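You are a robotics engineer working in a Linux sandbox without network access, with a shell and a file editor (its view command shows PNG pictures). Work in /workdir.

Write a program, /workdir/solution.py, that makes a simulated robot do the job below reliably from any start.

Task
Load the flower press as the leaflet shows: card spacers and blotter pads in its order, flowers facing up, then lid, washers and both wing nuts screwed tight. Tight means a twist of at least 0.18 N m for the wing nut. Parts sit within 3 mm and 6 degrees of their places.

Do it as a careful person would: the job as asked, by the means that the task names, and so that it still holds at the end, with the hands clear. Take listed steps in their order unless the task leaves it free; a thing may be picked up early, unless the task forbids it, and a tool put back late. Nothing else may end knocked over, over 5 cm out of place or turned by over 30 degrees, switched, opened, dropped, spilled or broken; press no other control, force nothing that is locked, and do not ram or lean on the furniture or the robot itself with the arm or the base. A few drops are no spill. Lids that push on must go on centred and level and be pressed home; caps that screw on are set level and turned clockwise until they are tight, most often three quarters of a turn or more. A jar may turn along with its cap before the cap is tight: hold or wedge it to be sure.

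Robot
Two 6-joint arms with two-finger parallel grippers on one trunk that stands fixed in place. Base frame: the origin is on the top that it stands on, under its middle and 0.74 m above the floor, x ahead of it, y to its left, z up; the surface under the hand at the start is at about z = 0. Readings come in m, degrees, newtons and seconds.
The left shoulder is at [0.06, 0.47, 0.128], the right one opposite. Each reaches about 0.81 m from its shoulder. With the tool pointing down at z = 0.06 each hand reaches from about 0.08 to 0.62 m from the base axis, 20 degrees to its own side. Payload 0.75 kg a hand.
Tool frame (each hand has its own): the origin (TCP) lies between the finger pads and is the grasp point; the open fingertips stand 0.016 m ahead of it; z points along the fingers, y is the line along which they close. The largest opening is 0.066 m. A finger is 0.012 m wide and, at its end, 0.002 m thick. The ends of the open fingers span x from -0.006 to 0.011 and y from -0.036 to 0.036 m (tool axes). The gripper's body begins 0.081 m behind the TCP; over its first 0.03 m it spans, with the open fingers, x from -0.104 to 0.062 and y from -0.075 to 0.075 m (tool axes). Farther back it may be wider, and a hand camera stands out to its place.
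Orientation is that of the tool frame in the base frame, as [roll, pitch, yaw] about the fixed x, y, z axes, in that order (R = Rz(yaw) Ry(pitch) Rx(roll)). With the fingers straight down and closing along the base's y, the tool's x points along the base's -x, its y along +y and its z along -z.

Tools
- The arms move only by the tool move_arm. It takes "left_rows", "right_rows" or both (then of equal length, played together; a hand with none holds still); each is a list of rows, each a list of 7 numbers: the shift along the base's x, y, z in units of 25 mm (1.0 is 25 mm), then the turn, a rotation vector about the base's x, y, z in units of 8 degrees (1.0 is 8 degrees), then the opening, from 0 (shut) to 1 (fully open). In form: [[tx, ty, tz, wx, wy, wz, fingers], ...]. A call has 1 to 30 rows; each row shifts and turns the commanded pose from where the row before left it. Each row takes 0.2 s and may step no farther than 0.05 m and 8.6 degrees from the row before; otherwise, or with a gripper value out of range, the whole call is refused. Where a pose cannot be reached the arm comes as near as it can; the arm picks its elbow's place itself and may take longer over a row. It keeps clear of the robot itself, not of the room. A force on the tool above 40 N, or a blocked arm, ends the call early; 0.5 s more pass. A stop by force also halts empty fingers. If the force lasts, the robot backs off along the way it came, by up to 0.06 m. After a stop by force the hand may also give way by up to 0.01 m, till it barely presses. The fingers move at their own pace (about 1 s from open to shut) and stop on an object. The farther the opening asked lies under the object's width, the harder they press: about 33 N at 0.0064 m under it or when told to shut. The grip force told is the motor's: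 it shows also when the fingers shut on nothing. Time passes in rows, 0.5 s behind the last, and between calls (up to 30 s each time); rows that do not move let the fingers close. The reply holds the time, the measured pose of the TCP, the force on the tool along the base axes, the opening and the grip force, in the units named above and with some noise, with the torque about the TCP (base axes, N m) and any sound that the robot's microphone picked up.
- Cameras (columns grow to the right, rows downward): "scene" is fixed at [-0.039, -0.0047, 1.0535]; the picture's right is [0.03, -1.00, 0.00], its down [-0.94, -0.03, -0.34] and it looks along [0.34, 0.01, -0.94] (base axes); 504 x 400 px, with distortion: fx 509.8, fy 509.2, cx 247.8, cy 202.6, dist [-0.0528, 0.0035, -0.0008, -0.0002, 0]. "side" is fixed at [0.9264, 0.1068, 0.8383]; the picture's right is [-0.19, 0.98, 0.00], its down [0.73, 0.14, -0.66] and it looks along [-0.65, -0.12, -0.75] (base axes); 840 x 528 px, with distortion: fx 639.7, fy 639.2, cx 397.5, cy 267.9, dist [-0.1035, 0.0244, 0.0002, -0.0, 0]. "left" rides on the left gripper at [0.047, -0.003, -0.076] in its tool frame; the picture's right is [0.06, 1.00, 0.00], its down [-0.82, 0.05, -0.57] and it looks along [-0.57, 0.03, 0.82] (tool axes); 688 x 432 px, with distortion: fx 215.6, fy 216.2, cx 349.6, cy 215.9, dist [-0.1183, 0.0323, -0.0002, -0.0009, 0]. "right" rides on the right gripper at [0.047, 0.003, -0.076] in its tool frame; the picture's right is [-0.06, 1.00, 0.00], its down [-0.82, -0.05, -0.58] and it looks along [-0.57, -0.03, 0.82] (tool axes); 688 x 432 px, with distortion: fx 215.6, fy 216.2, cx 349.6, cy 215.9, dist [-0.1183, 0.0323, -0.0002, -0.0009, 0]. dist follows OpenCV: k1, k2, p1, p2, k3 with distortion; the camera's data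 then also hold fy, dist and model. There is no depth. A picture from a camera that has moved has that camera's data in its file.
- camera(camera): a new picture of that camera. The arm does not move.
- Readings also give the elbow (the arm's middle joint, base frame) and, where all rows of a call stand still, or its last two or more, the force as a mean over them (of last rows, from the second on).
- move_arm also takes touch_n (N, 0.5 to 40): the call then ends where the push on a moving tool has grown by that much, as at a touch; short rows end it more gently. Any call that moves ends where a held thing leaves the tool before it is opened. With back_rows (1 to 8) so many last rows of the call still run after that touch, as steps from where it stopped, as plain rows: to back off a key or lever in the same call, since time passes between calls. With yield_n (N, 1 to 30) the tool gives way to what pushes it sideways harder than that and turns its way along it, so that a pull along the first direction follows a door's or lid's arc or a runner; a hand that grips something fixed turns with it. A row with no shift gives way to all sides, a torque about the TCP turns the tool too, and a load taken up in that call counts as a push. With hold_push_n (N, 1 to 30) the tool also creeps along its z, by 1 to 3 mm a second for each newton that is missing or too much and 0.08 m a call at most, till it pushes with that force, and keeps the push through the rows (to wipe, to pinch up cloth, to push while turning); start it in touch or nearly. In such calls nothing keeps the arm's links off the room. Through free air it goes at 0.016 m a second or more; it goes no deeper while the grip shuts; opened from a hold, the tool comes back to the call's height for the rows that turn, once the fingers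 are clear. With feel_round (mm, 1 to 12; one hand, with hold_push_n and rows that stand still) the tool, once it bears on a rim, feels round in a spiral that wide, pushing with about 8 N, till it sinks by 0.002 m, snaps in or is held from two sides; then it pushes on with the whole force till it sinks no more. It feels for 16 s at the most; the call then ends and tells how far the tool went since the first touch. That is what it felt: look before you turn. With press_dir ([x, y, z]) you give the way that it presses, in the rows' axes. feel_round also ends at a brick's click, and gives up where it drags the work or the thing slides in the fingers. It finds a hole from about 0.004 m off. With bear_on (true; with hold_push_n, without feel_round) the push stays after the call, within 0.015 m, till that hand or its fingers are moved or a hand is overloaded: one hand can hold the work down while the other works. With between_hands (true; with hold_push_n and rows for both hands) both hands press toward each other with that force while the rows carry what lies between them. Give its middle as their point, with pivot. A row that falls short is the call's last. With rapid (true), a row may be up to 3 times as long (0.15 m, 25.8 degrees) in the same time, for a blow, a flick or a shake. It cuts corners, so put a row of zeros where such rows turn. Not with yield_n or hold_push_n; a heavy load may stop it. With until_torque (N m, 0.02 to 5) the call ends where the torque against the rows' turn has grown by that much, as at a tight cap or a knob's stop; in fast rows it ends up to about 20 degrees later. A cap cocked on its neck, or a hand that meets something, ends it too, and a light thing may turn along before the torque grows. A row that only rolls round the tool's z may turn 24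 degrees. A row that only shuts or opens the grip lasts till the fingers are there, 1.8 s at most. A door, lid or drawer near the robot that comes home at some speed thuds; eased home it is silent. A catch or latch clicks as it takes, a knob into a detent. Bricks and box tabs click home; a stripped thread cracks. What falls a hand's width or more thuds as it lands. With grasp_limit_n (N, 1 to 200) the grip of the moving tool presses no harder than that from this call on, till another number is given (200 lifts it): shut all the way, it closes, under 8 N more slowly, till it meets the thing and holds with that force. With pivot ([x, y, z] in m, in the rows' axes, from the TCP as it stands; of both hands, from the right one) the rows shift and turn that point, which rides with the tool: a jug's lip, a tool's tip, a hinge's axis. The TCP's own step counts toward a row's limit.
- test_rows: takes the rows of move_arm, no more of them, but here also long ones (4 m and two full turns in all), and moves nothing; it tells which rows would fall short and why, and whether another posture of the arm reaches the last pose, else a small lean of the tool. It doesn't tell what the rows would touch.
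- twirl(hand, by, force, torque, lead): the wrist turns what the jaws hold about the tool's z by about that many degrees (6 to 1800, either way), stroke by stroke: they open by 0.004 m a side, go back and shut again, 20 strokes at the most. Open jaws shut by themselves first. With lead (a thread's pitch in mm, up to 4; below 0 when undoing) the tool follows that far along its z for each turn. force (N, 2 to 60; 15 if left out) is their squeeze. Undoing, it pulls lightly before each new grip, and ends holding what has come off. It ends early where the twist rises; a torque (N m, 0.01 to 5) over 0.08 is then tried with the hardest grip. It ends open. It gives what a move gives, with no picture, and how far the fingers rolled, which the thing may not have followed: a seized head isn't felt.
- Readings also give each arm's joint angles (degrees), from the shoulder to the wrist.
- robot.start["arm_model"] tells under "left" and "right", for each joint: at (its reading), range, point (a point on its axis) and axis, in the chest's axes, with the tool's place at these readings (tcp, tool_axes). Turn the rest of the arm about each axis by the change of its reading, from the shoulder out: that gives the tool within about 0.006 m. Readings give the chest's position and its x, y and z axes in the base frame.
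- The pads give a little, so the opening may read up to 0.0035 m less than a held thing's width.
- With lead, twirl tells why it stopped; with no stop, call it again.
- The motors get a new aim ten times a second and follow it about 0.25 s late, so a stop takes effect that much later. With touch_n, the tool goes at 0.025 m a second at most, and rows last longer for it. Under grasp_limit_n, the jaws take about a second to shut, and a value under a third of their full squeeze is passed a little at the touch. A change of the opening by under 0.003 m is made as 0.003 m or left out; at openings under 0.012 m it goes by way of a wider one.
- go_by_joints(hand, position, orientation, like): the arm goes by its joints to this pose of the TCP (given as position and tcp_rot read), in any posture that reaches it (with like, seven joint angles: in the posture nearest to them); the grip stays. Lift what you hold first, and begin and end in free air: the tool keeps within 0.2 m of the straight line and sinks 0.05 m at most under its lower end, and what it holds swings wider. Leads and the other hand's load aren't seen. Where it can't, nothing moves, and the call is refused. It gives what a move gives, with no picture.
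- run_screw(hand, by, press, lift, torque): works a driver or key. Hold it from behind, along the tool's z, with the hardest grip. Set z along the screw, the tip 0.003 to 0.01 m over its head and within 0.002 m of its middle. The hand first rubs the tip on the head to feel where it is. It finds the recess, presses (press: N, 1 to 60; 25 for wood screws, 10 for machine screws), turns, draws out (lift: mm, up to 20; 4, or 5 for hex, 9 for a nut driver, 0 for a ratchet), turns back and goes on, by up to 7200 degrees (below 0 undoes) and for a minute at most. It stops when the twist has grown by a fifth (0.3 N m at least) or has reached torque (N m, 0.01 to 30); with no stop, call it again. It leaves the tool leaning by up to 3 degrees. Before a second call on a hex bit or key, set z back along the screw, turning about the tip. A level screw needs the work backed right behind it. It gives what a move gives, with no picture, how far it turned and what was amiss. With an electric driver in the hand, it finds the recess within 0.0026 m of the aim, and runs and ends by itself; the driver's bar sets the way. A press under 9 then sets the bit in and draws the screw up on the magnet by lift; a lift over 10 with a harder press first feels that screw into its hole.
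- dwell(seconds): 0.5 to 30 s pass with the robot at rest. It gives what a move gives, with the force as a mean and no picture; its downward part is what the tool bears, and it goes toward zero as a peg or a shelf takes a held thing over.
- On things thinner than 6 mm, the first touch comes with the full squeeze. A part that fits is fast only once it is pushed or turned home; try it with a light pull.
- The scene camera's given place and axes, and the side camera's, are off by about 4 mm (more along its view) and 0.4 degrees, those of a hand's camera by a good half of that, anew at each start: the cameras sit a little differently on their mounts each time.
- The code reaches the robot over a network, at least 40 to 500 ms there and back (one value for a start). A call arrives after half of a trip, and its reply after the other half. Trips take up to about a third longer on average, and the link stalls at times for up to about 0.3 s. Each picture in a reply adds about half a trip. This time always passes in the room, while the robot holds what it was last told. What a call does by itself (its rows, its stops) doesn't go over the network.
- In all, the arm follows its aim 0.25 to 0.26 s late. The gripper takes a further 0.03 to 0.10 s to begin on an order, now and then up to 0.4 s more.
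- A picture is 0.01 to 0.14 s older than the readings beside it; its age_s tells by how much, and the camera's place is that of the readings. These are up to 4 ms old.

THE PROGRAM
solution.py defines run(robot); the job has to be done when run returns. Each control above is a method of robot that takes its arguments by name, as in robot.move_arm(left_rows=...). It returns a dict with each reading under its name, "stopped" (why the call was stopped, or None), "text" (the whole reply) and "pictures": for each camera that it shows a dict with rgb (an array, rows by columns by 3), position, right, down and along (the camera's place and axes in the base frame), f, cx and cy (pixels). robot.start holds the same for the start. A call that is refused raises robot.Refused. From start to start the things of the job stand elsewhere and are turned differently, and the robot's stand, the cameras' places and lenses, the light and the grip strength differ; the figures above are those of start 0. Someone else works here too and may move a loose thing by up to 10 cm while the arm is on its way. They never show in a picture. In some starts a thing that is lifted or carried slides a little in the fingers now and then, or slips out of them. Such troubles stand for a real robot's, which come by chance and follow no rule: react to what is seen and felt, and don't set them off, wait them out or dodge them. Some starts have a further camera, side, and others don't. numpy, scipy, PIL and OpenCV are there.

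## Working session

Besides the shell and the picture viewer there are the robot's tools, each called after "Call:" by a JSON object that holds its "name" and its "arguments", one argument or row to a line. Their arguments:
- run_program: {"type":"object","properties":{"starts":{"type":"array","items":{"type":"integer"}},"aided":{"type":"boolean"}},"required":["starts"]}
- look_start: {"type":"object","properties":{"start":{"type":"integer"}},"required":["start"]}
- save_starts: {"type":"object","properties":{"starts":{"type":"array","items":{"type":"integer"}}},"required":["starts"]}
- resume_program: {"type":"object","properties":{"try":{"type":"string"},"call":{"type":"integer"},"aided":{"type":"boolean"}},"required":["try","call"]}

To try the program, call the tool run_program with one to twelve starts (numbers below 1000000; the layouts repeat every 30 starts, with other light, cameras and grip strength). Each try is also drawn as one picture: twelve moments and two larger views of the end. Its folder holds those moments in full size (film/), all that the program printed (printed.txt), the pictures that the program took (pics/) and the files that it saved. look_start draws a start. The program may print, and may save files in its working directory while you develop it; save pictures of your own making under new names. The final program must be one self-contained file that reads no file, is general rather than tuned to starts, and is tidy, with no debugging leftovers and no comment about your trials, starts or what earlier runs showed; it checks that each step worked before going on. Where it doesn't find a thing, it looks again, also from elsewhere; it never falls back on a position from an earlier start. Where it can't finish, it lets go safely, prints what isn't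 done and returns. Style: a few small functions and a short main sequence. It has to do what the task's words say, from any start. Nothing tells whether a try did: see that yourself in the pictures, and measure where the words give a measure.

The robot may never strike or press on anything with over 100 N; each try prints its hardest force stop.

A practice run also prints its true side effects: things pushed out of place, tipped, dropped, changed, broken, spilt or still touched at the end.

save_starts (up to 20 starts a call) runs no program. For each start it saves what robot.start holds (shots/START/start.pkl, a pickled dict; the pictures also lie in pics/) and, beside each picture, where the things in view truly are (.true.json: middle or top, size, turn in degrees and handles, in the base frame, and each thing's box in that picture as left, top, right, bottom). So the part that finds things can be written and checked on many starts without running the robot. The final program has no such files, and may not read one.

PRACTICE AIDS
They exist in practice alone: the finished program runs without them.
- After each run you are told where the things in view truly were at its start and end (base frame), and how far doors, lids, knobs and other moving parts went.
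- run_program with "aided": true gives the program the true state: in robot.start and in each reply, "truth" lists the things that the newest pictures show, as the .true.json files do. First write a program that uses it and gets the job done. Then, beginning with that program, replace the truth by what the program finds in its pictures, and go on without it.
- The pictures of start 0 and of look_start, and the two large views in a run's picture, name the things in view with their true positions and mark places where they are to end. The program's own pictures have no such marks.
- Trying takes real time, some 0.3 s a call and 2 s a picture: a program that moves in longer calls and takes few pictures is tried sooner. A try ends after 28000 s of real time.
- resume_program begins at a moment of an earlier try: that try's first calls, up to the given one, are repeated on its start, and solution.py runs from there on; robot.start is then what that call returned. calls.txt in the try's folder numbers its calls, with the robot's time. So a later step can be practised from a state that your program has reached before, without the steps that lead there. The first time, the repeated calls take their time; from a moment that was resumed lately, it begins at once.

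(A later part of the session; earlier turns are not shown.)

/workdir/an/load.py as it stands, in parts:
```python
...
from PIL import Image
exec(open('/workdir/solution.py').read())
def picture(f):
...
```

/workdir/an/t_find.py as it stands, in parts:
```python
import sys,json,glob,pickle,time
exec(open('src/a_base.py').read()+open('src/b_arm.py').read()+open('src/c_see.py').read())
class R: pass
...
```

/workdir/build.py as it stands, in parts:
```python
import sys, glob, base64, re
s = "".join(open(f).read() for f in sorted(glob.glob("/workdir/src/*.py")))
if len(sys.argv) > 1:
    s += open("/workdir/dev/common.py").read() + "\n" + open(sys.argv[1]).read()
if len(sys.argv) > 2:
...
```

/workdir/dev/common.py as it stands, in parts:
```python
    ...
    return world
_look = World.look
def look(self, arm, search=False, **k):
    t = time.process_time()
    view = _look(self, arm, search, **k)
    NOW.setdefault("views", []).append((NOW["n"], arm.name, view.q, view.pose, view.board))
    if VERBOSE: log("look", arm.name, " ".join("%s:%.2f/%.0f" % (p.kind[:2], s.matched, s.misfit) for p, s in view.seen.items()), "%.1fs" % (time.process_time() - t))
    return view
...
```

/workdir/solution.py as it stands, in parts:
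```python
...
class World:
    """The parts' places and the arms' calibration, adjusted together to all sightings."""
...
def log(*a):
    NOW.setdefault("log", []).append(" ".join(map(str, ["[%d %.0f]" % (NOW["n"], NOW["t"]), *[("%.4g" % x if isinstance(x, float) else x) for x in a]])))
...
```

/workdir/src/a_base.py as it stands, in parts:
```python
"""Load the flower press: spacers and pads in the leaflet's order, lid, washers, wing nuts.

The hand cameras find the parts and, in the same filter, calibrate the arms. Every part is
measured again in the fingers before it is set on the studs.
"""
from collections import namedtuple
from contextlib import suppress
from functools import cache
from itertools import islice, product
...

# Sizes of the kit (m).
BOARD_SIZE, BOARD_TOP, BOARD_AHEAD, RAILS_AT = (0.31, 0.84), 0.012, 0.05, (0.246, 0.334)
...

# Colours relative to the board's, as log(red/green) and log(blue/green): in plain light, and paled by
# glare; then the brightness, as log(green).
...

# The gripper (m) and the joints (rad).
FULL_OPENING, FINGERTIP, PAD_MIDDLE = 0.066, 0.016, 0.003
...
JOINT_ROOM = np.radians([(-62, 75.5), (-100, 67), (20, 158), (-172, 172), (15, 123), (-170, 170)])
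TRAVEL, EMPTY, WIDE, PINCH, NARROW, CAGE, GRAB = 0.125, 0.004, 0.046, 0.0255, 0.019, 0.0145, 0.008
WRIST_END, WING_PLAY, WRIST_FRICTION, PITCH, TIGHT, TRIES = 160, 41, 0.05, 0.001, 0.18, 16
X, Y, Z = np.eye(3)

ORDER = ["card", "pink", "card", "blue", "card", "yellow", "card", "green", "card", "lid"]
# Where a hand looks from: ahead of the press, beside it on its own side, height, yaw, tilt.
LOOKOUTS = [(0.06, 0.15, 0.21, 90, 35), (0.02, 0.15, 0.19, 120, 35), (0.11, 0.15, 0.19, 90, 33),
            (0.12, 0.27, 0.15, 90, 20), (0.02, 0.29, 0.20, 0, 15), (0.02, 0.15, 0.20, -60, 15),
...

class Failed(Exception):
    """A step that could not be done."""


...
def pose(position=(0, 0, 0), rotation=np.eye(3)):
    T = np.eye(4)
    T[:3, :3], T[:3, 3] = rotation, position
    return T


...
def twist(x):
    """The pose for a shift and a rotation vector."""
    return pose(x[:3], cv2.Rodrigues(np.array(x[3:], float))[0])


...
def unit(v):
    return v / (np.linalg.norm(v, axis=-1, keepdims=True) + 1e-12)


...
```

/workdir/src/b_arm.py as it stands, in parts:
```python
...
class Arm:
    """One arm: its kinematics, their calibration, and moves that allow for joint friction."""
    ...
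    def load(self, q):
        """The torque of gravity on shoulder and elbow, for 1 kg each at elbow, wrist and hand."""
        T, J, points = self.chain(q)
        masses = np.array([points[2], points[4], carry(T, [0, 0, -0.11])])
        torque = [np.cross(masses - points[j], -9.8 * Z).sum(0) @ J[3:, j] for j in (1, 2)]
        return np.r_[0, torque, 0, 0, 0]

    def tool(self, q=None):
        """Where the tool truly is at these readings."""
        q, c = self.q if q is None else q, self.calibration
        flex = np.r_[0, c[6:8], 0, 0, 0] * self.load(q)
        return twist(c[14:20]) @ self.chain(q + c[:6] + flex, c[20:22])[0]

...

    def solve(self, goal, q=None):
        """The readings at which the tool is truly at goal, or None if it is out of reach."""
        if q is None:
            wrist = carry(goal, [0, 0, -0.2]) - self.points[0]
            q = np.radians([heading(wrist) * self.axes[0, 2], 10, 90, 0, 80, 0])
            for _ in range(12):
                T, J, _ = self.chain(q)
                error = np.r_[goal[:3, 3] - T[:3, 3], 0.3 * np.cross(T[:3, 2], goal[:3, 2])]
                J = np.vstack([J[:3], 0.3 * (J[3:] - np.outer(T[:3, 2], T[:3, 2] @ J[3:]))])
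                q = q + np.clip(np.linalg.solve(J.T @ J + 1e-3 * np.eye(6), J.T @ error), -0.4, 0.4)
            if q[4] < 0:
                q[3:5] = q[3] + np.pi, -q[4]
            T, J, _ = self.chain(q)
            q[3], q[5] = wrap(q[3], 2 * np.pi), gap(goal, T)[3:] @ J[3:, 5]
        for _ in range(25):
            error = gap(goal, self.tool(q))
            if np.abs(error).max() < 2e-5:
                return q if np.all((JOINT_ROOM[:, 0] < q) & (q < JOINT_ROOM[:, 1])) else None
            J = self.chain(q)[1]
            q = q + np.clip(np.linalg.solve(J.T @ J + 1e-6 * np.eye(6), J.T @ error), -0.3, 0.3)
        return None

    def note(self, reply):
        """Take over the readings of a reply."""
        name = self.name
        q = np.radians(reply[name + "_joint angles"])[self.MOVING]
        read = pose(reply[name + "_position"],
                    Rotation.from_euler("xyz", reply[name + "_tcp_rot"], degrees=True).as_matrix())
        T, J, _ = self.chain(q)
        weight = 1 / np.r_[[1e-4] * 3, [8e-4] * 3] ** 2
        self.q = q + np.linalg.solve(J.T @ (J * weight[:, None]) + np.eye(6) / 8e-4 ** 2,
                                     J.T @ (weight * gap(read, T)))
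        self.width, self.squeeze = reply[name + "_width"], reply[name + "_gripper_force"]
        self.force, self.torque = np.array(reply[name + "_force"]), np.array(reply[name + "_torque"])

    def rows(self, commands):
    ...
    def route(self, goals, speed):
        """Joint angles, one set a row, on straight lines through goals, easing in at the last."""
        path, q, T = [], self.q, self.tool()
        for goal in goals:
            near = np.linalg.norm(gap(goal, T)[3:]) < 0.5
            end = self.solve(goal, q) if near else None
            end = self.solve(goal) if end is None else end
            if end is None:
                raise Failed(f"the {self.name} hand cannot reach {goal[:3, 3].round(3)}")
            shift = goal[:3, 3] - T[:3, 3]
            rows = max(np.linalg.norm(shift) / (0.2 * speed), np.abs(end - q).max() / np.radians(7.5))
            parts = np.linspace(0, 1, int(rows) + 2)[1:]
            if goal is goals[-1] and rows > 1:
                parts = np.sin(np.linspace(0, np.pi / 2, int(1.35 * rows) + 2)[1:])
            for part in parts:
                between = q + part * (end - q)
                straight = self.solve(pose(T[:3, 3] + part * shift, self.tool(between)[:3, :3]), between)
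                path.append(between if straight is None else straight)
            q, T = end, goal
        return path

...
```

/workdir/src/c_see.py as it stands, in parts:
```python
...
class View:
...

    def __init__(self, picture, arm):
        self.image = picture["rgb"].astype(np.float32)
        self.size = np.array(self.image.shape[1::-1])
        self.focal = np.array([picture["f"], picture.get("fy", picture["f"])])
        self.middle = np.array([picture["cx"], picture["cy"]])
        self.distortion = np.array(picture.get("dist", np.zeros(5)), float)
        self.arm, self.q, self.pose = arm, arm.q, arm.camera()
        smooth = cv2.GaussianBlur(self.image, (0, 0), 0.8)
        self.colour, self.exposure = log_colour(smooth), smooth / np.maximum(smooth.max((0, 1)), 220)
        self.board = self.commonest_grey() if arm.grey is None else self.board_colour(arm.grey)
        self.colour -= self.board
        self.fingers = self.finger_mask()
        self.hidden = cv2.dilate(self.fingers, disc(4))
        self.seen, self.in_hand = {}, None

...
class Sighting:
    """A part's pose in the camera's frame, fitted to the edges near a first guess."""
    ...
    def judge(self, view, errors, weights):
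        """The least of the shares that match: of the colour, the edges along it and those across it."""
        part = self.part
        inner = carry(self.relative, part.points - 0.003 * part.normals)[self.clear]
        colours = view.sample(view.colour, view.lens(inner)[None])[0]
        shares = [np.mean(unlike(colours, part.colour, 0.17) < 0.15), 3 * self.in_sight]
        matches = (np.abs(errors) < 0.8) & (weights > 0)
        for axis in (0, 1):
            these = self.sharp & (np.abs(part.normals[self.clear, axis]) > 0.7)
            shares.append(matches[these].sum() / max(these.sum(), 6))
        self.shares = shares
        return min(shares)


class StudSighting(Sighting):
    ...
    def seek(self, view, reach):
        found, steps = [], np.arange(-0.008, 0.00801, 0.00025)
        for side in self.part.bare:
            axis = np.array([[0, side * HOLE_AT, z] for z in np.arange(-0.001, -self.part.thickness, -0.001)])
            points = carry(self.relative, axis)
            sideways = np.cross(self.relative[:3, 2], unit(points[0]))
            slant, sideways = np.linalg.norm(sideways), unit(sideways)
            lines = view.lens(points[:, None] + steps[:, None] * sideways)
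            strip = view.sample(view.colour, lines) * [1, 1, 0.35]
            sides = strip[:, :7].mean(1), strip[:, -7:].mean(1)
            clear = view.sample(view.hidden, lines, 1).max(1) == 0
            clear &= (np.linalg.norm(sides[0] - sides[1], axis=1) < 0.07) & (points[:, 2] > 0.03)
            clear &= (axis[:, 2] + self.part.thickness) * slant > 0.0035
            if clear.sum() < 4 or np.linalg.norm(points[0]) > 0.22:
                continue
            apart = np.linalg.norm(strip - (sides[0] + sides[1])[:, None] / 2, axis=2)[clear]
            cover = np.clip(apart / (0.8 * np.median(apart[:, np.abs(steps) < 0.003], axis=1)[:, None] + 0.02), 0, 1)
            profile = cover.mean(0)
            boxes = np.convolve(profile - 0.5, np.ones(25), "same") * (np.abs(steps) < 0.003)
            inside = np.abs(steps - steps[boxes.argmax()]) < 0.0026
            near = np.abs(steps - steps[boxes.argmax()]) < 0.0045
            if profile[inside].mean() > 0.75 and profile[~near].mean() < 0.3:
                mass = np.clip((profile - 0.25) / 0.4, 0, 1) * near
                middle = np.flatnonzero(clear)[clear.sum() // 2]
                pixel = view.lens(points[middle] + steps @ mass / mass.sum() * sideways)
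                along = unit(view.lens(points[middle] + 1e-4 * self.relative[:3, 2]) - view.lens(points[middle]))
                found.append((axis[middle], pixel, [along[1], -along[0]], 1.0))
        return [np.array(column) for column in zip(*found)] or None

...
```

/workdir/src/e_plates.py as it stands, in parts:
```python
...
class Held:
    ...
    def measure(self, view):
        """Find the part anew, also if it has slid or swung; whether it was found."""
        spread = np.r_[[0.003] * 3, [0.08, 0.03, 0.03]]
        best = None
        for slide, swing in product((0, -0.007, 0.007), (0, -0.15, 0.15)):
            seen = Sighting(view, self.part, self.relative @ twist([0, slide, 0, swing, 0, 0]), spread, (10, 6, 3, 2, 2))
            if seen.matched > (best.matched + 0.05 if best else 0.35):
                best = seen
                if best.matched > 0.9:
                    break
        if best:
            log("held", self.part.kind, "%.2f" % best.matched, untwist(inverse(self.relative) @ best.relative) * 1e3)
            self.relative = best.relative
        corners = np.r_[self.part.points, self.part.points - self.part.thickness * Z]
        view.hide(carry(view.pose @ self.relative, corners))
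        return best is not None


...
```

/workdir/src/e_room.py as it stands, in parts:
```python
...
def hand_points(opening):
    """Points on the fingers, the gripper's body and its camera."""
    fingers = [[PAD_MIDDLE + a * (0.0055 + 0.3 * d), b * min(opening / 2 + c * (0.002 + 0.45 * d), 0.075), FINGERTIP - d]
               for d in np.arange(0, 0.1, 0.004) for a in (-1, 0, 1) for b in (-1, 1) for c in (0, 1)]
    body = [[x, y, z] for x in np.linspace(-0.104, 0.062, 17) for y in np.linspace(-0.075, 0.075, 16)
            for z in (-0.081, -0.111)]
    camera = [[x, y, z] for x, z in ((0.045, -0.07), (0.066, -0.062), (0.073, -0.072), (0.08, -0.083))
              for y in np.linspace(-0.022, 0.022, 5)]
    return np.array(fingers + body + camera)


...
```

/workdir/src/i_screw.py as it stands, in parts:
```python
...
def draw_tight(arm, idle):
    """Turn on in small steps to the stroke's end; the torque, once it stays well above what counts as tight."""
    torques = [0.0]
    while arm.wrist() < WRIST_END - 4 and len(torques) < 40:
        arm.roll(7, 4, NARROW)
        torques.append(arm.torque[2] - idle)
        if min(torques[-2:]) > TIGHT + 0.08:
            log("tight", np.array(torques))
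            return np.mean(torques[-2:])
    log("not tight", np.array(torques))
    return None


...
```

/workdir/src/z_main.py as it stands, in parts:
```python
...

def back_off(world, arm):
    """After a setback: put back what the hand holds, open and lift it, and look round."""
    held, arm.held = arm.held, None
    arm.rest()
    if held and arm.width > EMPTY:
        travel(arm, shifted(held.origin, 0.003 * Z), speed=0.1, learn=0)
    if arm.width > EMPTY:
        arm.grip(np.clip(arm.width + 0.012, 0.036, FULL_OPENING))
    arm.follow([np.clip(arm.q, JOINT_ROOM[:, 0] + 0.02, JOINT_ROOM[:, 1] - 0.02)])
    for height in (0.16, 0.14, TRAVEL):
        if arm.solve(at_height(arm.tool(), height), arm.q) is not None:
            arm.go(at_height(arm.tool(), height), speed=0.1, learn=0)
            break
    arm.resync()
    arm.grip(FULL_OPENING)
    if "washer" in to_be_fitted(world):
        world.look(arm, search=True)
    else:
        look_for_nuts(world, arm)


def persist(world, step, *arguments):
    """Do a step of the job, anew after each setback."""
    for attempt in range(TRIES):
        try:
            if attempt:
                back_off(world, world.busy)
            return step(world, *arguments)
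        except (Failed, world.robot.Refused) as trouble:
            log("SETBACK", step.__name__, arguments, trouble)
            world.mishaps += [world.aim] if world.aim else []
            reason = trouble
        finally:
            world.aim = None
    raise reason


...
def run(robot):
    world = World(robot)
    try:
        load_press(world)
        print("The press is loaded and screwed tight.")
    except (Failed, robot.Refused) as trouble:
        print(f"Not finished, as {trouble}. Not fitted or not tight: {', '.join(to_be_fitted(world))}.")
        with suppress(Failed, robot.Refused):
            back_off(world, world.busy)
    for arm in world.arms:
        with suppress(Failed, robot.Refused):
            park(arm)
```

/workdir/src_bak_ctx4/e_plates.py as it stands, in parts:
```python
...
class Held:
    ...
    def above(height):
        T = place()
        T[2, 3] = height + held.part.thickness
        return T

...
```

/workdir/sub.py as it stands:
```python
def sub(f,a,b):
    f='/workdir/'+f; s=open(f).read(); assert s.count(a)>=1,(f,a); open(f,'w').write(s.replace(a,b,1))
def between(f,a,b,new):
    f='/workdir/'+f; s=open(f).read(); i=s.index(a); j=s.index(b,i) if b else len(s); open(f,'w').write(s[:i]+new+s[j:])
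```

View /workdir/m.png

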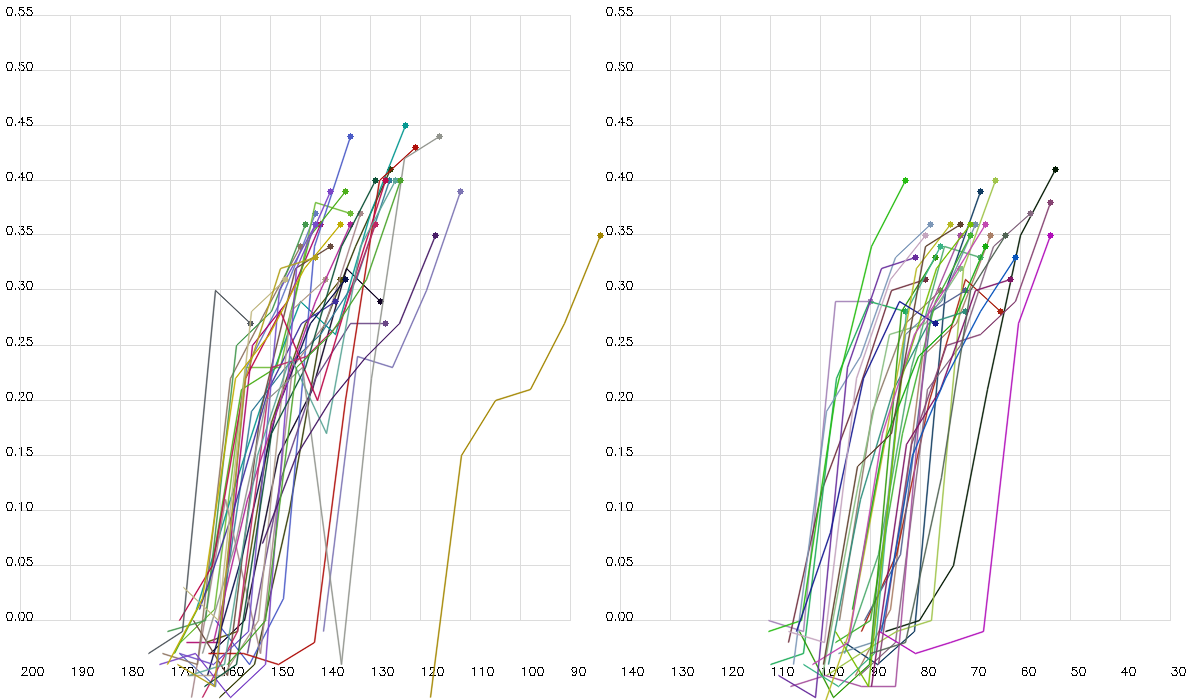

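```bash
cd /workdir && awk -F'[][ ]' '$2>=440 && $2<=500' runs/034_start358/log.txt | cut -c1-230; echo; awk -F'[][ ]' '$2>=610 && $2<=690' runs/034_start358/log.txt | cut -c1-230; echo; awk -F'[][ ]' '$2>=425 && $2<=470' runs/034_start355/log.txt | cut -c1-230
```

```text
[441 758] placed washer [-1.01 -0.86  0.12  0.    0.    0.  ]
[441 758] STEP nut_order ()
[441 758] studs-base [-3.16 -1.14] 4 cal 1.598
[444 765] nuts [array([148.78,  54.56,   7.  ]), array([174.94,   4.67,   7.  ])]
[444 765] STEP fasten_nut (-1,)
[444 765] studs-base [-3.17 -1.12] 4 cal 1.6
[448 775] nuts [array([175.67,   6.75,   7.  ]), array([160.58,  60.93,   7.  ])]
[451 780] nuts [array([159.92,  64.05,   7.  ]), array([171.81,   5.5 ,   7.  ])]
[451 780] nut [171.25   5.18   6.37] tilt 96.73 axis 157.5 roll -10.6 fit [0.93 0.91] [([0.161, 0.064, 0.006], -120.0, 98), ([0.173, 0.005, 0.006], -110.0, 98)]
[455 791] nuts [array([159.92,  64.05,   7.  ]), array([172.64,   0.58,   7.  ])]
[455 791] nut [171.23   5.24   6.41] tilt 95.88 axis 157.9 roll -7.316 fit [0.93 0.92 0.95] [([0.161, 0.064, 0.006], -120.0, 98), ([0.173, 0.005, 0.006], -110.0, 98)]
[458 796] nuts [array([159.92,  64.05,   7.  ]), array([173.31,   3.95,   7.  ])]
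[458 796] nut [171.2    5.12   6.11] tilt 97.09 axis 157.8 roll -4.53 fit [0.93 0.92 0.95 0.93] [([0.161, 0.064, 0.006], -120.0, 98), ([0.173, 0.005, 0.006], -110.0, 98)]
[458 796] grasp yaw -201.6 lean 4.91 opening 0.04268 shut 0.0255 pad [ 0.25 -3.39 11.21]
[463 806] gripped nut 0.0327 [ 0.4   0.51  0.36  0.46  0.29 -0.61] [-0.5 -2.1  3.8]
[463 806] SETBACK fasten_nut (-1,) the right hand cannot reach [0.17 0.01 0.04]
[464 807] SETBACK fasten_nut (-1,) the right hand cannot reach [0.17 0.01 0.02]
[472 818] nuts [array([163.55,  66.21,   7.  ]), array([170.43,   4.27,   7.  ])]
[476 832] nuts [array([170.11,   4.18,   7.  ]), array([160.28,  62.64,   7.  ])]
[479 838] nuts [array([168.38,   4.68,   7.  ]), array([159.31,  63.09,   7.  ])]
[479 838] nut [168.2    5.33   4.75] tilt 114.8 axis 163.4 roll 0.01293 fit [0.9  0.89] [([0.161, 0.064, 0.006], -120.0, 98), ([0.171, 0.005, 0.005], -107.0, 115)]
[482 844] nuts [array([168.26,   1.55,   7.  ]), array([159.1 ,  63.34,   7.  ])]
[482 844] nut [168.23   5.3    4.85] tilt 114.5 axis 163.3 roll 0.5402 fit [0.9  0.88 0.93] [([0.161, 0.064, 0.006], -120.0, 98), ([0.171, 0.005, 0.005], -107.0, 115)]
[485 849] nuts [array([159.17,  63.17,   7.  ]), array([168.72,   4.5 ,   7.  ])]
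[485 849] nut [168.34   5.26   5.16] tilt 115.1 axis 163.5 roll 1.145 fit [0.9  0.88 0.93 0.91] [([0.161, 0.064, 0.006], -120.0, 98), ([0.171, 0.005, 0.005], -107.0, 115)]
[485 849] grasp yaw -17.03 lean 8 opening 0.04264 shut 0.0255 pad [ 0.01 -1.03 12.49]
[489 857] gripped nut 0.0327 [ 0.52  0.22  0.31 -2.35 -2.47  2.1 ] [-0.1 -0.8  5.6]
[492 862] in hand 0.9284 [  0.66  -0.11  -0.09  -2.76   0.83 -20.23]
[492 862] holding [-7.96  0.25  5.92] tilt 123.3 [([0.161, 0.064, 0.006], -120.0, 98), ([0.17, 0.004, 0.112], -107.0, 114)]
[492 862] set down [ 176.34 -120.      0.  ] lean 8.233 nut 115.1 [ 73.33  18.91 106.98  -1.54  59.38 -15.26]
[495 869] in hand 0.9304 [ 0.1   0.07 -0.01 -0.2   0.88  6.09]
[497 875] down [ 0.87 -0.09  1.55 -2.53 -3.52 -3.13] [-0.3  1.  11. ] 115.2

[613 1180] on stud [-1.81 -0.91 -7.38] 71.03 fit 0.8213 [([0.161, 0.064, 0.006], -120.0, 98), ([0.329, -0.124, 0.085], -108.0, 0)]
[613 1180] STEP fasten_nut (1,)
[613 1180] studs-base [-1.95 -2.22] 4 cal 1.599
[618 1195] nuts [array([160.16,  63.81,   7.  ])]
[621 1199] nuts [array([159.05,  62.22,   7.  ])]
[621 1199] nut [159.08  63.6    5.71] tilt 97.96 axis 147.4 roll -4.932 fit [0.89 0.89] [([0.161, 0.064, 0.006], -120.0, 98), ([0.329, -0.124, 0.085], -108.0, 0)]
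[625 1211] nuts [array([161.3 ,  61.02,   7.  ])]
[625 1211] nut [159.04  63.56   5.51] tilt 98.35 axis 147.9 roll -1.943 fit [0.91 0.9  0.93] [([0.161, 0.064, 0.006], -120.0, 98), ([0.329, -0.124, 0.085], -108.0, 0)]
[628 1216] nuts [array([160.97,  62.55,   7.  ])]
[628 1216] nut [159.01  63.51   5.41] tilt 98.83 axis 148.3 roll -1.103 fit [0.9  0.9  0.93 0.93] [([0.161, 0.064, 0.006], -120.0, 98), ([0.329, -0.124, 0.085], -108.0, 0)]
[628 1216] grasp yaw -211.5 lean 0.834 opening 0.04264 shut 0.0255 pad [ 0.05 -3.02 11.25]
[632 1224] gripped nut 0.0327 [ 0.75  0.49  0.62  2.84  6.53 -2.45] [0.5 1.5 6.8]
[632 1224] SETBACK fasten_nut (1,) the left hand cannot reach [0.15 0.07 0.04]
[633 1225] SETBACK fasten_nut (1,) the left hand cannot reach [0.15 0.07 0.02]
[641 1237] nuts [array([160.2 ,  62.97,   7.  ])]
[645 1253] nuts [array([160.02,  63.33,   7.  ])]
[648 1257] nuts [array([159.5,  62.5,   7. ])]
[648 1257] nut [159.48  64.04   6.16] tilt 96.93 axis 150.5 roll 14.96 fit [0.91 0.85] [([0.161, 0.064, 0.006], -120.0, 98), ([0.329, -0.124, 0.085], -108.0, 0)]
[652 1270] nuts [array([160.72,  62.38,   7.  ])]
[652 1270] nut [159.44  63.87   5.97] tilt 97.58 axis 150.6 roll 14.28 fit [0.9  0.84 0.93] [([0.161, 0.064, 0.006], -120.0, 98), ([0.329, -0.124, 0.085], -108.0, 0)]
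[655 1275] nuts [array([161.01,  62.52,   7.  ])]
[655 1275] nut [159.46  63.87   5.87] tilt 97.48 axis 150.8 roll 14.22 fit [0.9  0.84 0.94 0.94] [([0.161, 0.064, 0.006], -120.0, 98), ([0.329, -0.124, 0.085], -108.0, 0)]
[655 1275] grasp yaw -211.1 lean 0.5206 opening 0.04222 shut 0.0255 pad [-0.82 -3.46 11.25]
[659 1282] gripped nut 0.0324 [ 0.19 -0.24  0.68  1.34 -2.76  2.59] [-0.6  0.6  9.7]
[660 1284] STOP move_arm stopped in row 4 (left hand): the held thing left the tool; the commanded pose is now the measured one
[660 1284] SETBACK fasten_nut (1,) stopped in row 4 (left hand): the held thing left the tool
[667 1294] nuts [array([171.33,  54.75,   7.  ])]
[671 1310] nuts [array([171.39,  54.47,   7.  ])]
[674 1315] nuts [array([171.39,  54.47,   7.  ])]
[674 1315] nut [170.86  54.84   9.08] tilt 0.01174 axis -57.4 roll 0.00904 fit [0.78 0.72] [([0.172, 0.055, 0.01], -96.0, 0), ([0.329, -0.124, 0.085], -108.0, 0)]
[677 1322] nuts [array([171.33,  55.01,   7.  ])]
[677 1322] nut [171.13  54.98   9.38] tilt 0.02682 axis -172.2 roll 0.006812 fit [0.78 0.73 0.84] [([0.172, 0.055, 0.01], -96.0, 0), ([0.329, -0.124, 0.085], -108.0, 0)]
[680 1327] nuts [array([171.27,  54.77,   7.  ])]
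[680 1327] nut [171.15  54.93   9.38] tilt 0.04376 axis 169.7 roll -0.002624 fit [0.77 0.73 0.85 0.91] [([0.172, 0.055, 0.01], -96.0, 0), ([0.329, -0.124, 0.085], -108.0, 0)]
[680 1327] grasp yaw -6.829 lean 0 opening 0.0426 shut 0.0255 pad [0.  2.  7.8]
[687 1339] gripped nut 0.0327 [-0.42  0.09 -0.47  0.82 -5.11 -2.88] [-0.9  0.3  3.9]
[690 1343] in hand 0.9311 [-0.18  0.23 -0.    0.01 -0.58 19.62]
[690 1343] holding [ 1.51  0.22 22.28] tilt 0.3646 [([0.173, 0.057, 0.111], -95.0, 0), ([0.329, -0.124, 0.085], -108.0, 0)]

[426 641] nuts [array([162.07, -59.88,   7.  ]), array([219.68,  69.19,  19.  ])]
[426 641] nut [163.64 -58.64   8.16] tilt 87.08 axis 53.41 roll -26.44 fit [0.84 0.79] [([0.219, 0.071, 0.017], 155.0, 115), ([0.161, -0.059, 0.008], 140.0, 84)]
[429 648] nuts [array([162.07, -59.88,   7.  ]), array([219.68,  69.19,  19.  ])]
[429 648] nut [163.27 -58.36   7.53] tilt 88.95 axis 51.06 roll -24.27 fit [0.83 0.79 0.86] [([0.219, 0.071, 0.017], 155.0, 115), ([0.161, -0.059, 0.008], 140.0, 84)]
[433 661] nuts [array([219.68,  69.19,  19.  ]), array([162.66, -60.21,   7.  ])]
[433 661] nut [163.45 -58.59   7.78] tilt 84.87 axis 54.54 roll -25.84 fit [0.83 0.76 0.86 0.92] [([0.219, 0.071, 0.017], 155.0, 115), ([0.161, -0.059, 0.008], 140.0, 84)]
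[433 661] grasp yaw 32.05 lean 8 opening 0.04009 shut 0.04009 pad [-3.05  7.03 12.83]
[438 678] gripped nut 0.0398 [-0.37  0.15 -0.48  3.18 -0.02  1.07] [0.6 0.1 0.9]
[438 678] slide [-19.71  15.37   0.     0.     0.     0.  ]
[439 679] slid 0.0398 [-0.2 -3.2  0.3]
[440 680] SETBACK fasten_nut (-1,) the right hand cannot reach [ 0.15 -0.04  0.04]
[448 690] nuts [array([219.68,  69.19,  19.  ]), array([158.91, -55.55,   7.  ])]
[451 697] nuts [array([219.68,  69.19,  19.  ]), array([159.89, -55.5 ,   7.  ])]
[454 702] nuts [array([219.68,  69.19,  19.  ]), array([158.6 , -55.44,   7.  ])]
[454 702] nut [159.46 -54.62   6.25] tilt 95.63 axis 57.92 roll -14.2 fit [0.87 0.79] [([0.219, 0.071, 0.017], 155.0, 115), ([0.156, -0.055, 0.006], 150.0, 98)]
[458 714] nuts [array([219.68,  69.19,  19.  ]), array([155.07, -54.78,   7.  ])]
[458 714] nut [159.37 -54.72   6.62] tilt 94.08 axis 59.04 roll -14.49 fit [0.86 0.79 0.8 ] [([0.219, 0.071, 0.017], 155.0, 115), ([0.156, -0.055, 0.006], 150.0, 98)]
[461 719] nuts [array([219.68,  69.19,  19.  ]), array([160.13, -56.31,   7.  ])]
[461 719] nut [159.32 -54.8    6.77] tilt 93.31 axis 59.09 roll -14.89 fit [0.86 0.79 0.81 0.9 ] [([0.219, 0.071, 0.017], 155.0, 115), ([0.156, -0.055, 0.006], 150.0, 98)]
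[461 719] grasp yaw -165 lean 15 opening 0.03717 shut 0.008 pad [ 4.3  -2.41  8.63]
[465 727] gripped nut 0.0115 [-1.36  1.09 -0.35  1.53 -5.19  4.25] [ 0.6 -1.3  7.8]
[465 727] slide [ 83.85 -57.89  13.     0.     0.     0.  ]
[466 733] slid 0.0115 [-0.3  0.4  0.8]
[468 737] RESULT [([0.219, 0.071, 0.017], 155.0, 115), ([0.234, -0.108, 0.018], 174.0, 98)]
```

```bash
cd /workdir && python3 - <<'E'
import pickle, glob, numpy as np
s=pickle.load(open('shots/0/start.pkl','rb'))
for k in ('left','right'): print(s['arm_model'][k]['range'], s['arm_model'][k]['axis'])
Q=[]
for run in glob.glob('runs/03[034]_*'):
    for c in pickle.load(open(run+'/calls.pkl','rb'))[0]:
        for k in ('left','right'):
            if k+'_joint angles' in c[2]: Q.append(c[2][k+'_joint angles'])
Q=np.array(Q); print(Q.min(0),Q.max(0))
for run,ns in (('034_start358',(462,463,464,631,632,633)),('034_start355',(438,439,440))):
    C=pickle.load(open('runs/'+run+'/calls.pkl','rb'))[0]
    for n in ns: print(run,n,C[n-1][0],C[n-1][2]['left_joint angles'],C[n-1][2]['right_joint angles'])
E
```

```text
[[-175.0, 175.0], [-104.0, 70.0], [0.0, 0.0], [2.0, 178.0], [-175.0, 175.0], [-105.0, 126.0], [-175.0, 175.0]] [[0.0, 0.0, -1.0], [0.6499, 0.76, 0.0], [0.0, 0.0, 0.0], [0.6499, 0.76, 0.0], [-0.7599, 0.6498, -0.0168], [0.6499, 0.76, -0.0008], [0.0171, -0.0136, 0.9998]]
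[[-175.0, 175.0], [-104.0, 70.0], [0.0, 0.0], [2.0, 178.0], [-175.0, 175.0], [-105.0, 126.0], [-175.0, 175.0]] [[0.0, 0.0, 1.0], [-0.8113, 0.5847, 0.0], [0.0, 0.0, 0.0], [-0.8113, 0.5847, 0.0], [0.5741, 0.7965, 0.1896], [-0.8114, 0.5846, 0.0009], [-0.0145, -0.0186, -0.9997]]
[   6.4  -36.3    0.    12.8 -141.2   19.  -169.3] [ 75.7  55.4   0.  156.6 129.6 119.7 169.5]
034_start358 462 move_arm [18.3, -21.2, 0.0, 117.1, 12.4, 89.2, 62.5] [75.5, 33.2, 0.0, 82.3, 7.0, 61.5, -85.3]
034_start358 463 dwell [18.3, -21.2, 0.0, 117.1, 12.4, 89.2, 62.5] [75.5, 33.2, 0.0, 82.2, 7.0, 61.5, -85.3]
034_start358 464 dwell [18.3, -21.2, 0.0, 117.1, 12.4, 89.2, 62.5] [75.5, 33.2, 0.0, 82.2, 7.0, 61.5, -85.3]
034_start358 631 move_arm [75.6, 21.3, 0.0, 103.2, 2.0, 55.9, -135.0] [19.8, -21.1, 0.0, 116.7, 10.6, 85.8, 64.1]
034_start358 632 dwell [75.6, 21.3, 0.0, 103.2, 2.0, 55.9, -135.0] [19.8, -21.1, 0.0, 116.7, 10.6, 85.8, 64.1]
034_start358 633 dwell [75.6, 21.3, 0.0, 103.2, 2.0, 55.9, -135.0] [19.8, -21.1, 0.0, 116.8, 10.6, 85.8, 64.1]
034_start355 438 dwell [19.7, -21.3, 0.0, 116.7, 10.3, 87.9, 63.7] [72.4, 26.5, 0.0, 92.2, 6.6, 68.5, 39.0]
034_start355 439 move_arm [19.7, -21.3, 0.0, 116.7, 10.3, 87.9, 63.7] [75.3, 28.0, 0.0, 89.7, 6.8, 69.3, 41.8]
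034_start355 440 move_arm [19.7, -21.3, 0.0, 116.7, 10.3, 87.9, 63.7] [75.5, 28.0, 0.0, 89.6, 7.0, 69.0, 41.8]
```

```bash
cd /workdir && cat sub.py && python3 - <<'E'
from sub import sub
sub('src/b_arm.py','''    def solve(self, goal, q=None):
        """The readings at which the tool is truly at goal, or None if it is out of reach."""''','''    def solve(self, goal, q=None, slack=0.0):
        """The readings at which the tool is truly at goal, or None if it is out of reach."""''')
sub('src/b_arm.py','''return q if np.all((JOINT_ROOM[:, 0] < q) & (q < JOINT_ROOM[:, 1])) else None''','''return q if np.all((JOINT_ROOM[:, 0] - slack < q) & (q < JOINT_ROOM[:, 1] + slack)) else None''')
sub('src/b_arm.py','''            end = self.solve(goal, q) if near else None
''','''            end = self.solve(goal, q, JOINT_SLACK) if near else None
''')
sub('src/b_arm.py','''                straight = self.solve(pose(T[:3, 3] + part * shift, self.tool(between)[:3, :3]), between)
''','''                straight = self.solve(pose(T[:3, 3] + part * shift, self.tool(between)[:3, :3]), between, JOINT_SLACK)
''')
sub('src/a_base.py','''TRAVEL, EMPTY''','''JOINT_SLACK = np.radians(0.5)
TRAVEL, EMPTY''')
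sub('src/c_see.py','''        self.shares = shares
''','')
sub('src/i_screw.py','TIGHT + 0.08','TIGHT + 0.1')
E
grep -n "shares" an/*.py dev/*.py | head -5
cat > final.py <<'E'
import glob, ast, re, collections
s = "".join(open(f).read() for f in sorted(glob.glob("/workdir/src/*.py")))
s = "".join(l for l in s.splitlines(True) if not l.lstrip().startswith("log("))
s = re.sub(r"\n+(# -{20,} [^\n]*)\n+", r"\n\n\n\1\n\n", s).rstrip("\n") + "\n"
tree = ast.parse(s)
assert "log(" not in s.replace("np.log(", "").replace("as log(", "").replace("and log(", "") and "nutz" not in s
for i, l in enumerate(s.splitlines(), 1):
    if len(l) > 120: print("long", i, len(l), l.strip()[:90])
loads = collections.Counter(n.id for n in ast.walk(tree) if isinstance(n, ast.Name) and isinstance(n.ctx, ast.Load))
attrs = collections.Counter(n.attr for n in ast.walk(tree) if isinstance(n, ast.Attribute) and isinstance(n.ctx, ast.Load))
for n in ast.walk(tree):
    if isinstance(n, (ast.FunctionDef, ast.ClassDef)) and not loads[n.name] and not attrs[n.name] and n.name not in ("run", "__init__"): print("unused def", n.name)
    if isinstance(n, ast.Attribute) and isinstance(n.ctx, ast.Store) and not attrs[n.attr]: print("unused attr", n.attr)
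    if isinstance(n, ast.alias) and not loads[n.asname or n.name]: print("unused import", n.name)
    if isinstance(n, ast.FunctionDef):
        used = {m.id for m in ast.walk(n) if isinstance(m, ast.Name) and isinstance(m.ctx, ast.Load)}
        for m in ast.walk(n):
            if isinstance(m, ast.Name) and isinstance(m.ctx, ast.Store) and m.id not in used and m.id != "_": print("unused local", n.name, m.id)
            if isinstance(m, ast.arg) and m.arg not in used and m.arg != "self": print("unused arg", n.name, m.arg)
for n in tree.body:
    if isinstance(n, ast.Assign):
        for m in ast.walk(n):
            if isinstance(m, ast.Name) and isinstance(m.ctx, ast.Store) and not loads[m.id]: print("unused const", m.id)
import builtins
defined = set(dir(builtins)) | {m.id for m in ast.walk(tree) if isinstance(m, ast.Name) and isinstance(m.ctx, ast.Store)} | {m.arg for m in ast.walk(tree) if isinstance(m, ast.arg)} | {m.name for m in ast.walk(tree) if isinstance(m, (ast.FunctionDef, ast.ClassDef, ast.ExceptHandler))} | {m.asname or m.name for m in ast.walk(tree) if isinstance(m, ast.alias)}
print("undefined", set(loads) - defined)
open("/workdir/solution.py", "w").write(s)
print(len(s.splitlines()), "lines")
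E
python3 final.py
```

```text
def sub(f,a,b):
    f='/workdir/'+f; s=open(f).read(); assert s.count(a)>=1,(f,a); open(f,'w').write(s.replace(a,b,1))
def between(f,a,b,new):
    f='/workdir/'+f; s=open(f).read(); i=s.index(a); j=s.index(b,i) if b else len(s); open(f,'w').write(s[:i]+new+s[j:])
an/disc.py:11:                print('FALSE',f[9:],s.part.kind,s.part.pose[:3,3],np.array(s.shares)); tot['false']+=1
an/disc.py:20:                        print('MISS',f[9:],k,d,np.array(s.shares),wooden_kind(v,P@s.relative) if k in('base','lid') else '')
long 1051 121 seen = Sighting(view, self.part, self.relative @ twist([0, slide, 0, swing, 0, 0]), spread
long 1216 121 fingers = [[PAD_MIDDLE + a * (0.0055 + 0.3 * d), b * min(opening / 2 + c * (0.002 + 0.45 *
unused arg seek reach
unused arg judge view
unused arg judge errors
unused arg judge weights
unused attr squeeze
unused attr force
undefined set()
1986 lines
```

```bash
cd /workdir && python3 - <<'E'
from sub import sub, between
between('src/a_base.py','"""Load the flower press','from collections','''"""Load the flower press: spacers and pads in the leaflet's order, lid, washers, wing nuts.

The hand cameras find the parts and, in the same least squares, calibrate the arms. Every part is
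measured again in the fingers before it is set on the studs, and looked at once it is there.
A wing nut lies on its side, so it is first set upright on the lid and taken anew from above.
A step that goes wrong is begun again from a fresh look.
"""
''')
between('src/a_base.py','# Sizes of the kit','# Colours relative','''# What the kit's leaflet puts on the base, from the bottom up.
ORDER = ["card", "pink", "card", "blue", "card", "yellow", "card", "green", "card", "lid"]
STOCK = {"base": 1, "lid": 1, "pink": 1, "blue": 1, "yellow": 1, "green": 1, "washer": 2, "card": 5}
NAMES = {"base": "press base", "lid": "lid", "card": "card spacer", "washer": "washer",
         **{colour: colour + " blotter pad" for colour in ("pink", "blue", "yellow", "green")}}
TIGHT = 0.18  # N m
TRIES = 16    # for each step

# Sizes of the kit (m).
BOARD_SIZE, BOARD_TOP, BOARD_AHEAD, RAILS_AT = (0.31, 0.84), 0.012, 0.05, (0.246, 0.334)
PLATE_SIZE, HOLE_AT, HOLE_RADIUS = (0.048, 0.17), 0.07, 0.004
THICKNESS = {"card": 0.004, "washer": 0.004, "lid": 0.010, "base": 0.014, "pad": 0.0038}
RACK_TOP, BASE_TOP, STUD_TOP, PITCH = 0.020, 0.026, 0.085, 0.001
WASHER_RADIUS, WASHER_BORE = 0.011, 0.0033

# A wing nut: radius and height along its hub, a wing's outline, and the tilts and rolls at which it may lie.
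HUB = [(0.0074, 0.0), (0.0056, 0.0087)]
WING = np.array([(5.6, 1.4), (12, 4), (16.7, 10.4), (16.8, 15.3), (14, 18.2), (11.3, 18), (8.8, 15.5),
                 (4.5, 7.6)]) / 1000
WING_HALF, NUT_SPAN = 0.0012, 0.0335
NUT_MIDDLE, NUT_GRIP = np.array([0, 0, 0.009]), np.array([0, 0, 0.0128])
NUT_RESTS = [(115, 0), (98, 15), (98, -15), (80, 35), (80, -35), (0, 0)]
NUT_PROPPED = list(product((60, 90, 125, 150), (0, 30, -30, 60, -60, 90)))

''')
between('src/a_base.py','# The gripper (m) and the joints','# Where a hand looks','''# The gripper (m): its build, the width below which it holds nothing, and the height at which it travels.
FULL_OPENING, FINGERTIP, PAD_MIDDLE, EMPTY, TRAVEL = 0.066, 0.016, 0.003, 0.004, 0.125
# Its openings for a nut: clear of the wings, on their tips, between them, round the hub, on any part.
WIDE, PINCH, NARROW, CAGE, GRAB = 0.046, 0.0255, 0.019, 0.0145, 0.008

# The joints: their lag by friction, their sag per N m, and the room in which the arm keeps off the robot.
FRICTION = np.radians([0.20, 0.65, 0.30, 0.10, 0.10, 0.20])
SAG = np.radians([0.0, -0.11, -0.095, 0.0, 0.0, 0.0])
JOINT_ROOM = np.radians([(-62, 75.5), (-100, 67), (20, 158), (-172, 172), (15, 123), (-170, 170)])
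JOINT_SLACK = np.radians(0.5)
# The wrist in a screwing stroke: where it ends and its play between the wings (degrees), its friction (N m).
WRIST_END, WING_PLAY, WRIST_FRICTION = 160, 41, 0.05

''')
sub('src/a_base.py','''

class Failed''','''
X, Y, Z = np.eye(3)


class Failed''')
sub('src/b_arm.py','''        self.width, self.squeeze = reply[name + "_width"], reply[name + "_gripper_force"]
        self.force, self.torque = np.array(reply[name + "_force"]), np.array(reply[name + "_torque"])
''','''        self.width, self.torque = reply[name + "_width"], np.array(reply[name + "_torque"])
''')
sub('dev/common.py','_look = World.look','''_note = Arm.note
def note(self, reply):
    _note(self, reply)
    self.squeeze, self.force = reply[self.name + "_gripper_force"], np.array(reply[self.name + "_force"])
Arm.note = note
_look = World.look''')
sub('src/e_plates.py','''            seen = Sighting(view, self.part, self.relative @ twist([0, slide, 0, swing, 0, 0]), spread, (10, 6, 3, 2, 2))
''','''            guess = self.relative @ twist([0, slide, 0, swing, 0, 0])
            seen = Sighting(view, self.part, guess, spread, (10, 6, 3, 2, 2))
''')
sub('src/e_room.py','''    fingers = [[PAD_MIDDLE + a * (0.0055 + 0.3 * d), b * min(opening / 2 + c * (0.002 + 0.45 * d), 0.075), FINGERTIP - d]
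''','''    fingers = [[PAD_MIDDLE + a * (0.0055 + 0.3 * d), b * min(opening / 2 + c * (0.002 + 0.45 * d), 0.075),
                FINGERTIP - d]
''')
sub('src/c_see.py','slant, sideways = np.linalg.norm(sideways), unit(sideways)','broadside, sideways = np.linalg.norm(sideways), unit(sideways)')
sub('src/c_see.py','self.part.thickness) * slant > 0.0035','self.part.thickness) * broadside > 0.0035')
sub('src/z_main.py','''def back_off(world, arm):''','''def troubles(robot):
    """What may cut a step short: a failed check, a refused call, a picture that nothing can be fitted to."""
    return Failed, robot.Refused, cv2.error, np.linalg.LinAlgError


def back_off(world, arm):''')
sub('src/z_main.py','except (Failed, world.robot.Refused) as trouble','except troubles(world.robot) as trouble')
sub('src/z_main.py','except (Failed, robot.Refused) as trouble','except troubles(robot) as trouble')
sub('src/z_main.py','suppress(Failed, robot.Refused)','suppress(*troubles(robot))')
sub('src/z_main.py','suppress(Failed, robot.Refused)','suppress(*troubles(robot))')
E
python3 final.py && sed -n 1,85p solution.py && python3 -c "
import importlib.util,pickle
sp=importlib.util.spec_from_file_location('s','solution.py'); m=importlib.util.module_from_spec(sp); sp.loader.exec_module(m)
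class R: pass
import glob
for f in sorted(glob.glob('shots/*/start.pkl')):
    r=R(); r.start=pickle.load(open(f,'rb')); w=m.World(r)
print('ok')
"
```

```text
unused arg seek reach
unused arg judge view
unused arg judge errors
unused arg judge weights
undefined set()
2005 lines
"""Load the flower press: spacers and pads in the leaflet's order, lid, washers, wing nuts.

The hand cameras find the parts and, in the same least squares, calibrate the arms. Every part is
measured again in the fingers before it is set on the studs, and looked at once it is there.
A wing nut lies on its side, so it is first set upright on the lid and taken anew from above.
A step that goes wrong is begun again from a fresh look.
"""
from collections import namedtuple
from contextlib import suppress
from functools import cache
from itertools import islice, product

import cv2
import numpy as np
from scipy.linalg import block_diag
from scipy.ndimage import binary_fill_holes
from scipy.optimize import least_squares
from scipy.spatial.transform import Rotation

# What the kit's leaflet puts on the base, from the bottom up.
ORDER = ["card", "pink", "card", "blue", "card", "yellow", "card", "green", "card", "lid"]
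STOCK = {"base": 1, "lid": 1, "pink": 1, "blue": 1, "yellow": 1, "green": 1, "washer": 2, "card": 5}
NAMES = {"base": "press base", "lid": "lid", "card": "card spacer", "washer": "washer",
         **{colour: colour + " blotter pad" for colour in ("pink", "blue", "yellow", "green")}}
TIGHT = 0.18  # N m
TRIES = 16    # for each step

# Sizes of the kit (m).
BOARD_SIZE, BOARD_TOP, BOARD_AHEAD, RAILS_AT = (0.31, 0.84), 0.012, 0.05, (0.246, 0.334)
PLATE_SIZE, HOLE_AT, HOLE_RADIUS = (0.048, 0.17), 0.07, 0.004
THICKNESS = {"card": 0.004, "washer": 0.004, "lid": 0.010, "base": 0.014, "pad": 0.0038}
RACK_TOP, BASE_TOP, STUD_TOP, PITCH = 0.020, 0.026, 0.085, 0.001
WASHER_RADIUS, WASHER_BORE = 0.011, 0.0033

# A wing nut: radius and height along its hub, a wing's outline, and the tilts and rolls at which it may lie.
HUB = [(0.0074, 0.0), (0.0056, 0.0087)]
WING = np.array([(5.6, 1.4), (12, 4), (16.7, 10.4), (16.8, 15.3), (14, 18.2), (11.3, 18), (8.8, 15.5),
                 (4.5, 7.6)]) / 1000
WING_HALF, NUT_SPAN = 0.0012, 0.0335
NUT_MIDDLE, NUT_GRIP = np.array([0, 0, 0.009]), np.array([0, 0, 0.0128])
NUT_RESTS = [(115, 0), (98, 15), (98, -15), (80, 35), (80, -35), (0, 0)]
NUT_PROPPED = list(product((60, 90, 125, 150), (0, 30, -30, 60, -60, 90)))

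# Colours relative to the board's, as log(red/green) and log(blue/green): in plain light, and paled by
# glare; then the brightness, as log(green).
PALETTE = {
    "card": ((0.46, -0.52), (0.40, -0.46), 0.0), "pink": ((0.50, 0.14), (0.29, 0.06), 0.35),
    "blue": ((-0.27, 0.21), (-0.22, 0.02), 0.5), "yellow": ((0.16, -0.88), (0.03, -0.54), 0.72),
    "green": ((-0.23, -0.40), (-0.18, -0.32), 0.57), "wood": ((0.24, -0.44), (0.10, -0.34), 0.54),
    "table": ((0.12, -0.22), (0.06, -0.17), 0.49), "white": ((0.09, -0.10), (0.0, -0.03), 0.75),
    "board": ((0.0, 0.0), (0.01, -0.01), 0.0),
}

# The gripper (m): its build, the width below which it holds nothing, and the height at which it travels.
FULL_OPENING, FINGERTIP, PAD_MIDDLE, EMPTY, TRAVEL = 0.066, 0.016, 0.003, 0.004, 0.125
# Its openings for a nut: clear of the wings, on their tips, between them, round the hub, on any part.
WIDE, PINCH, NARROW, CAGE, GRAB = 0.046, 0.0255, 0.019, 0.0145, 0.008

# The joints: their lag by friction, their sag per N m, and the room in which the arm keeps off the robot.
FRICTION = np.radians([0.20, 0.65, 0.30, 0.10, 0.10, 0.20])
SAG = np.radians([0.0, -0.11, -0.095, 0.0, 0.0, 0.0])
JOINT_ROOM = np.radians([(-62, 75.5), (-100, 67), (20, 158), (-172, 172), (15, 123), (-170, 170)])
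JOINT_SLACK = np.radians(0.5)
# The wrist in a screwing stroke: where it ends and its play between the wings (degrees), its friction (N m).
WRIST_END, WING_PLAY, WRIST_FRICTION = 160, 41, 0.05

# Where a hand looks from: ahead of the press, beside it on its own side, height, yaw, tilt.
LOOKOUTS = [(0.06, 0.15, 0.21, 90, 35), (0.02, 0.15, 0.19, 120, 35), (0.11, 0.15, 0.19, 90, 33),
            (0.12, 0.27, 0.15, 90, 20), (0.02, 0.29, 0.20, 0, 15), (0.02, 0.15, 0.20, -60, 15),
            (-0.05, 0.05, 0.16, 20, 5)]
MORE_LOOKOUTS = [(0.02, 0.12, 0.22, 60, 20), (0.06, 0.06, 0.17, 90, 22), (0.14, 0.29, 0.13, 90, 25),
                 (0.05, 0.42, 0.20, 90, 33), (-0.12, 0.20, 0.17, 90, 10), (-0.07, 0.12, 0.15, -20, 5),
                 (0.03, 0.36, 0.16, -60, 15)]
NUT_LOOKOUTS = [(-0.04, 0.07, 0.16, 20, 5), (-0.02, 0.24, 0.17, -20, 12), (0.06, 0.10, 0.17, 90, 15),
                (0.08, 0.30, 0.15, 90, 15), (-0.12, 0.20, 0.17, 90, 10)]

X, Y, Z = np.eye(3)


class Failed(Exception):
    """A step that could not be done."""


# ---------------------------------------------------------------- poses

ok
```

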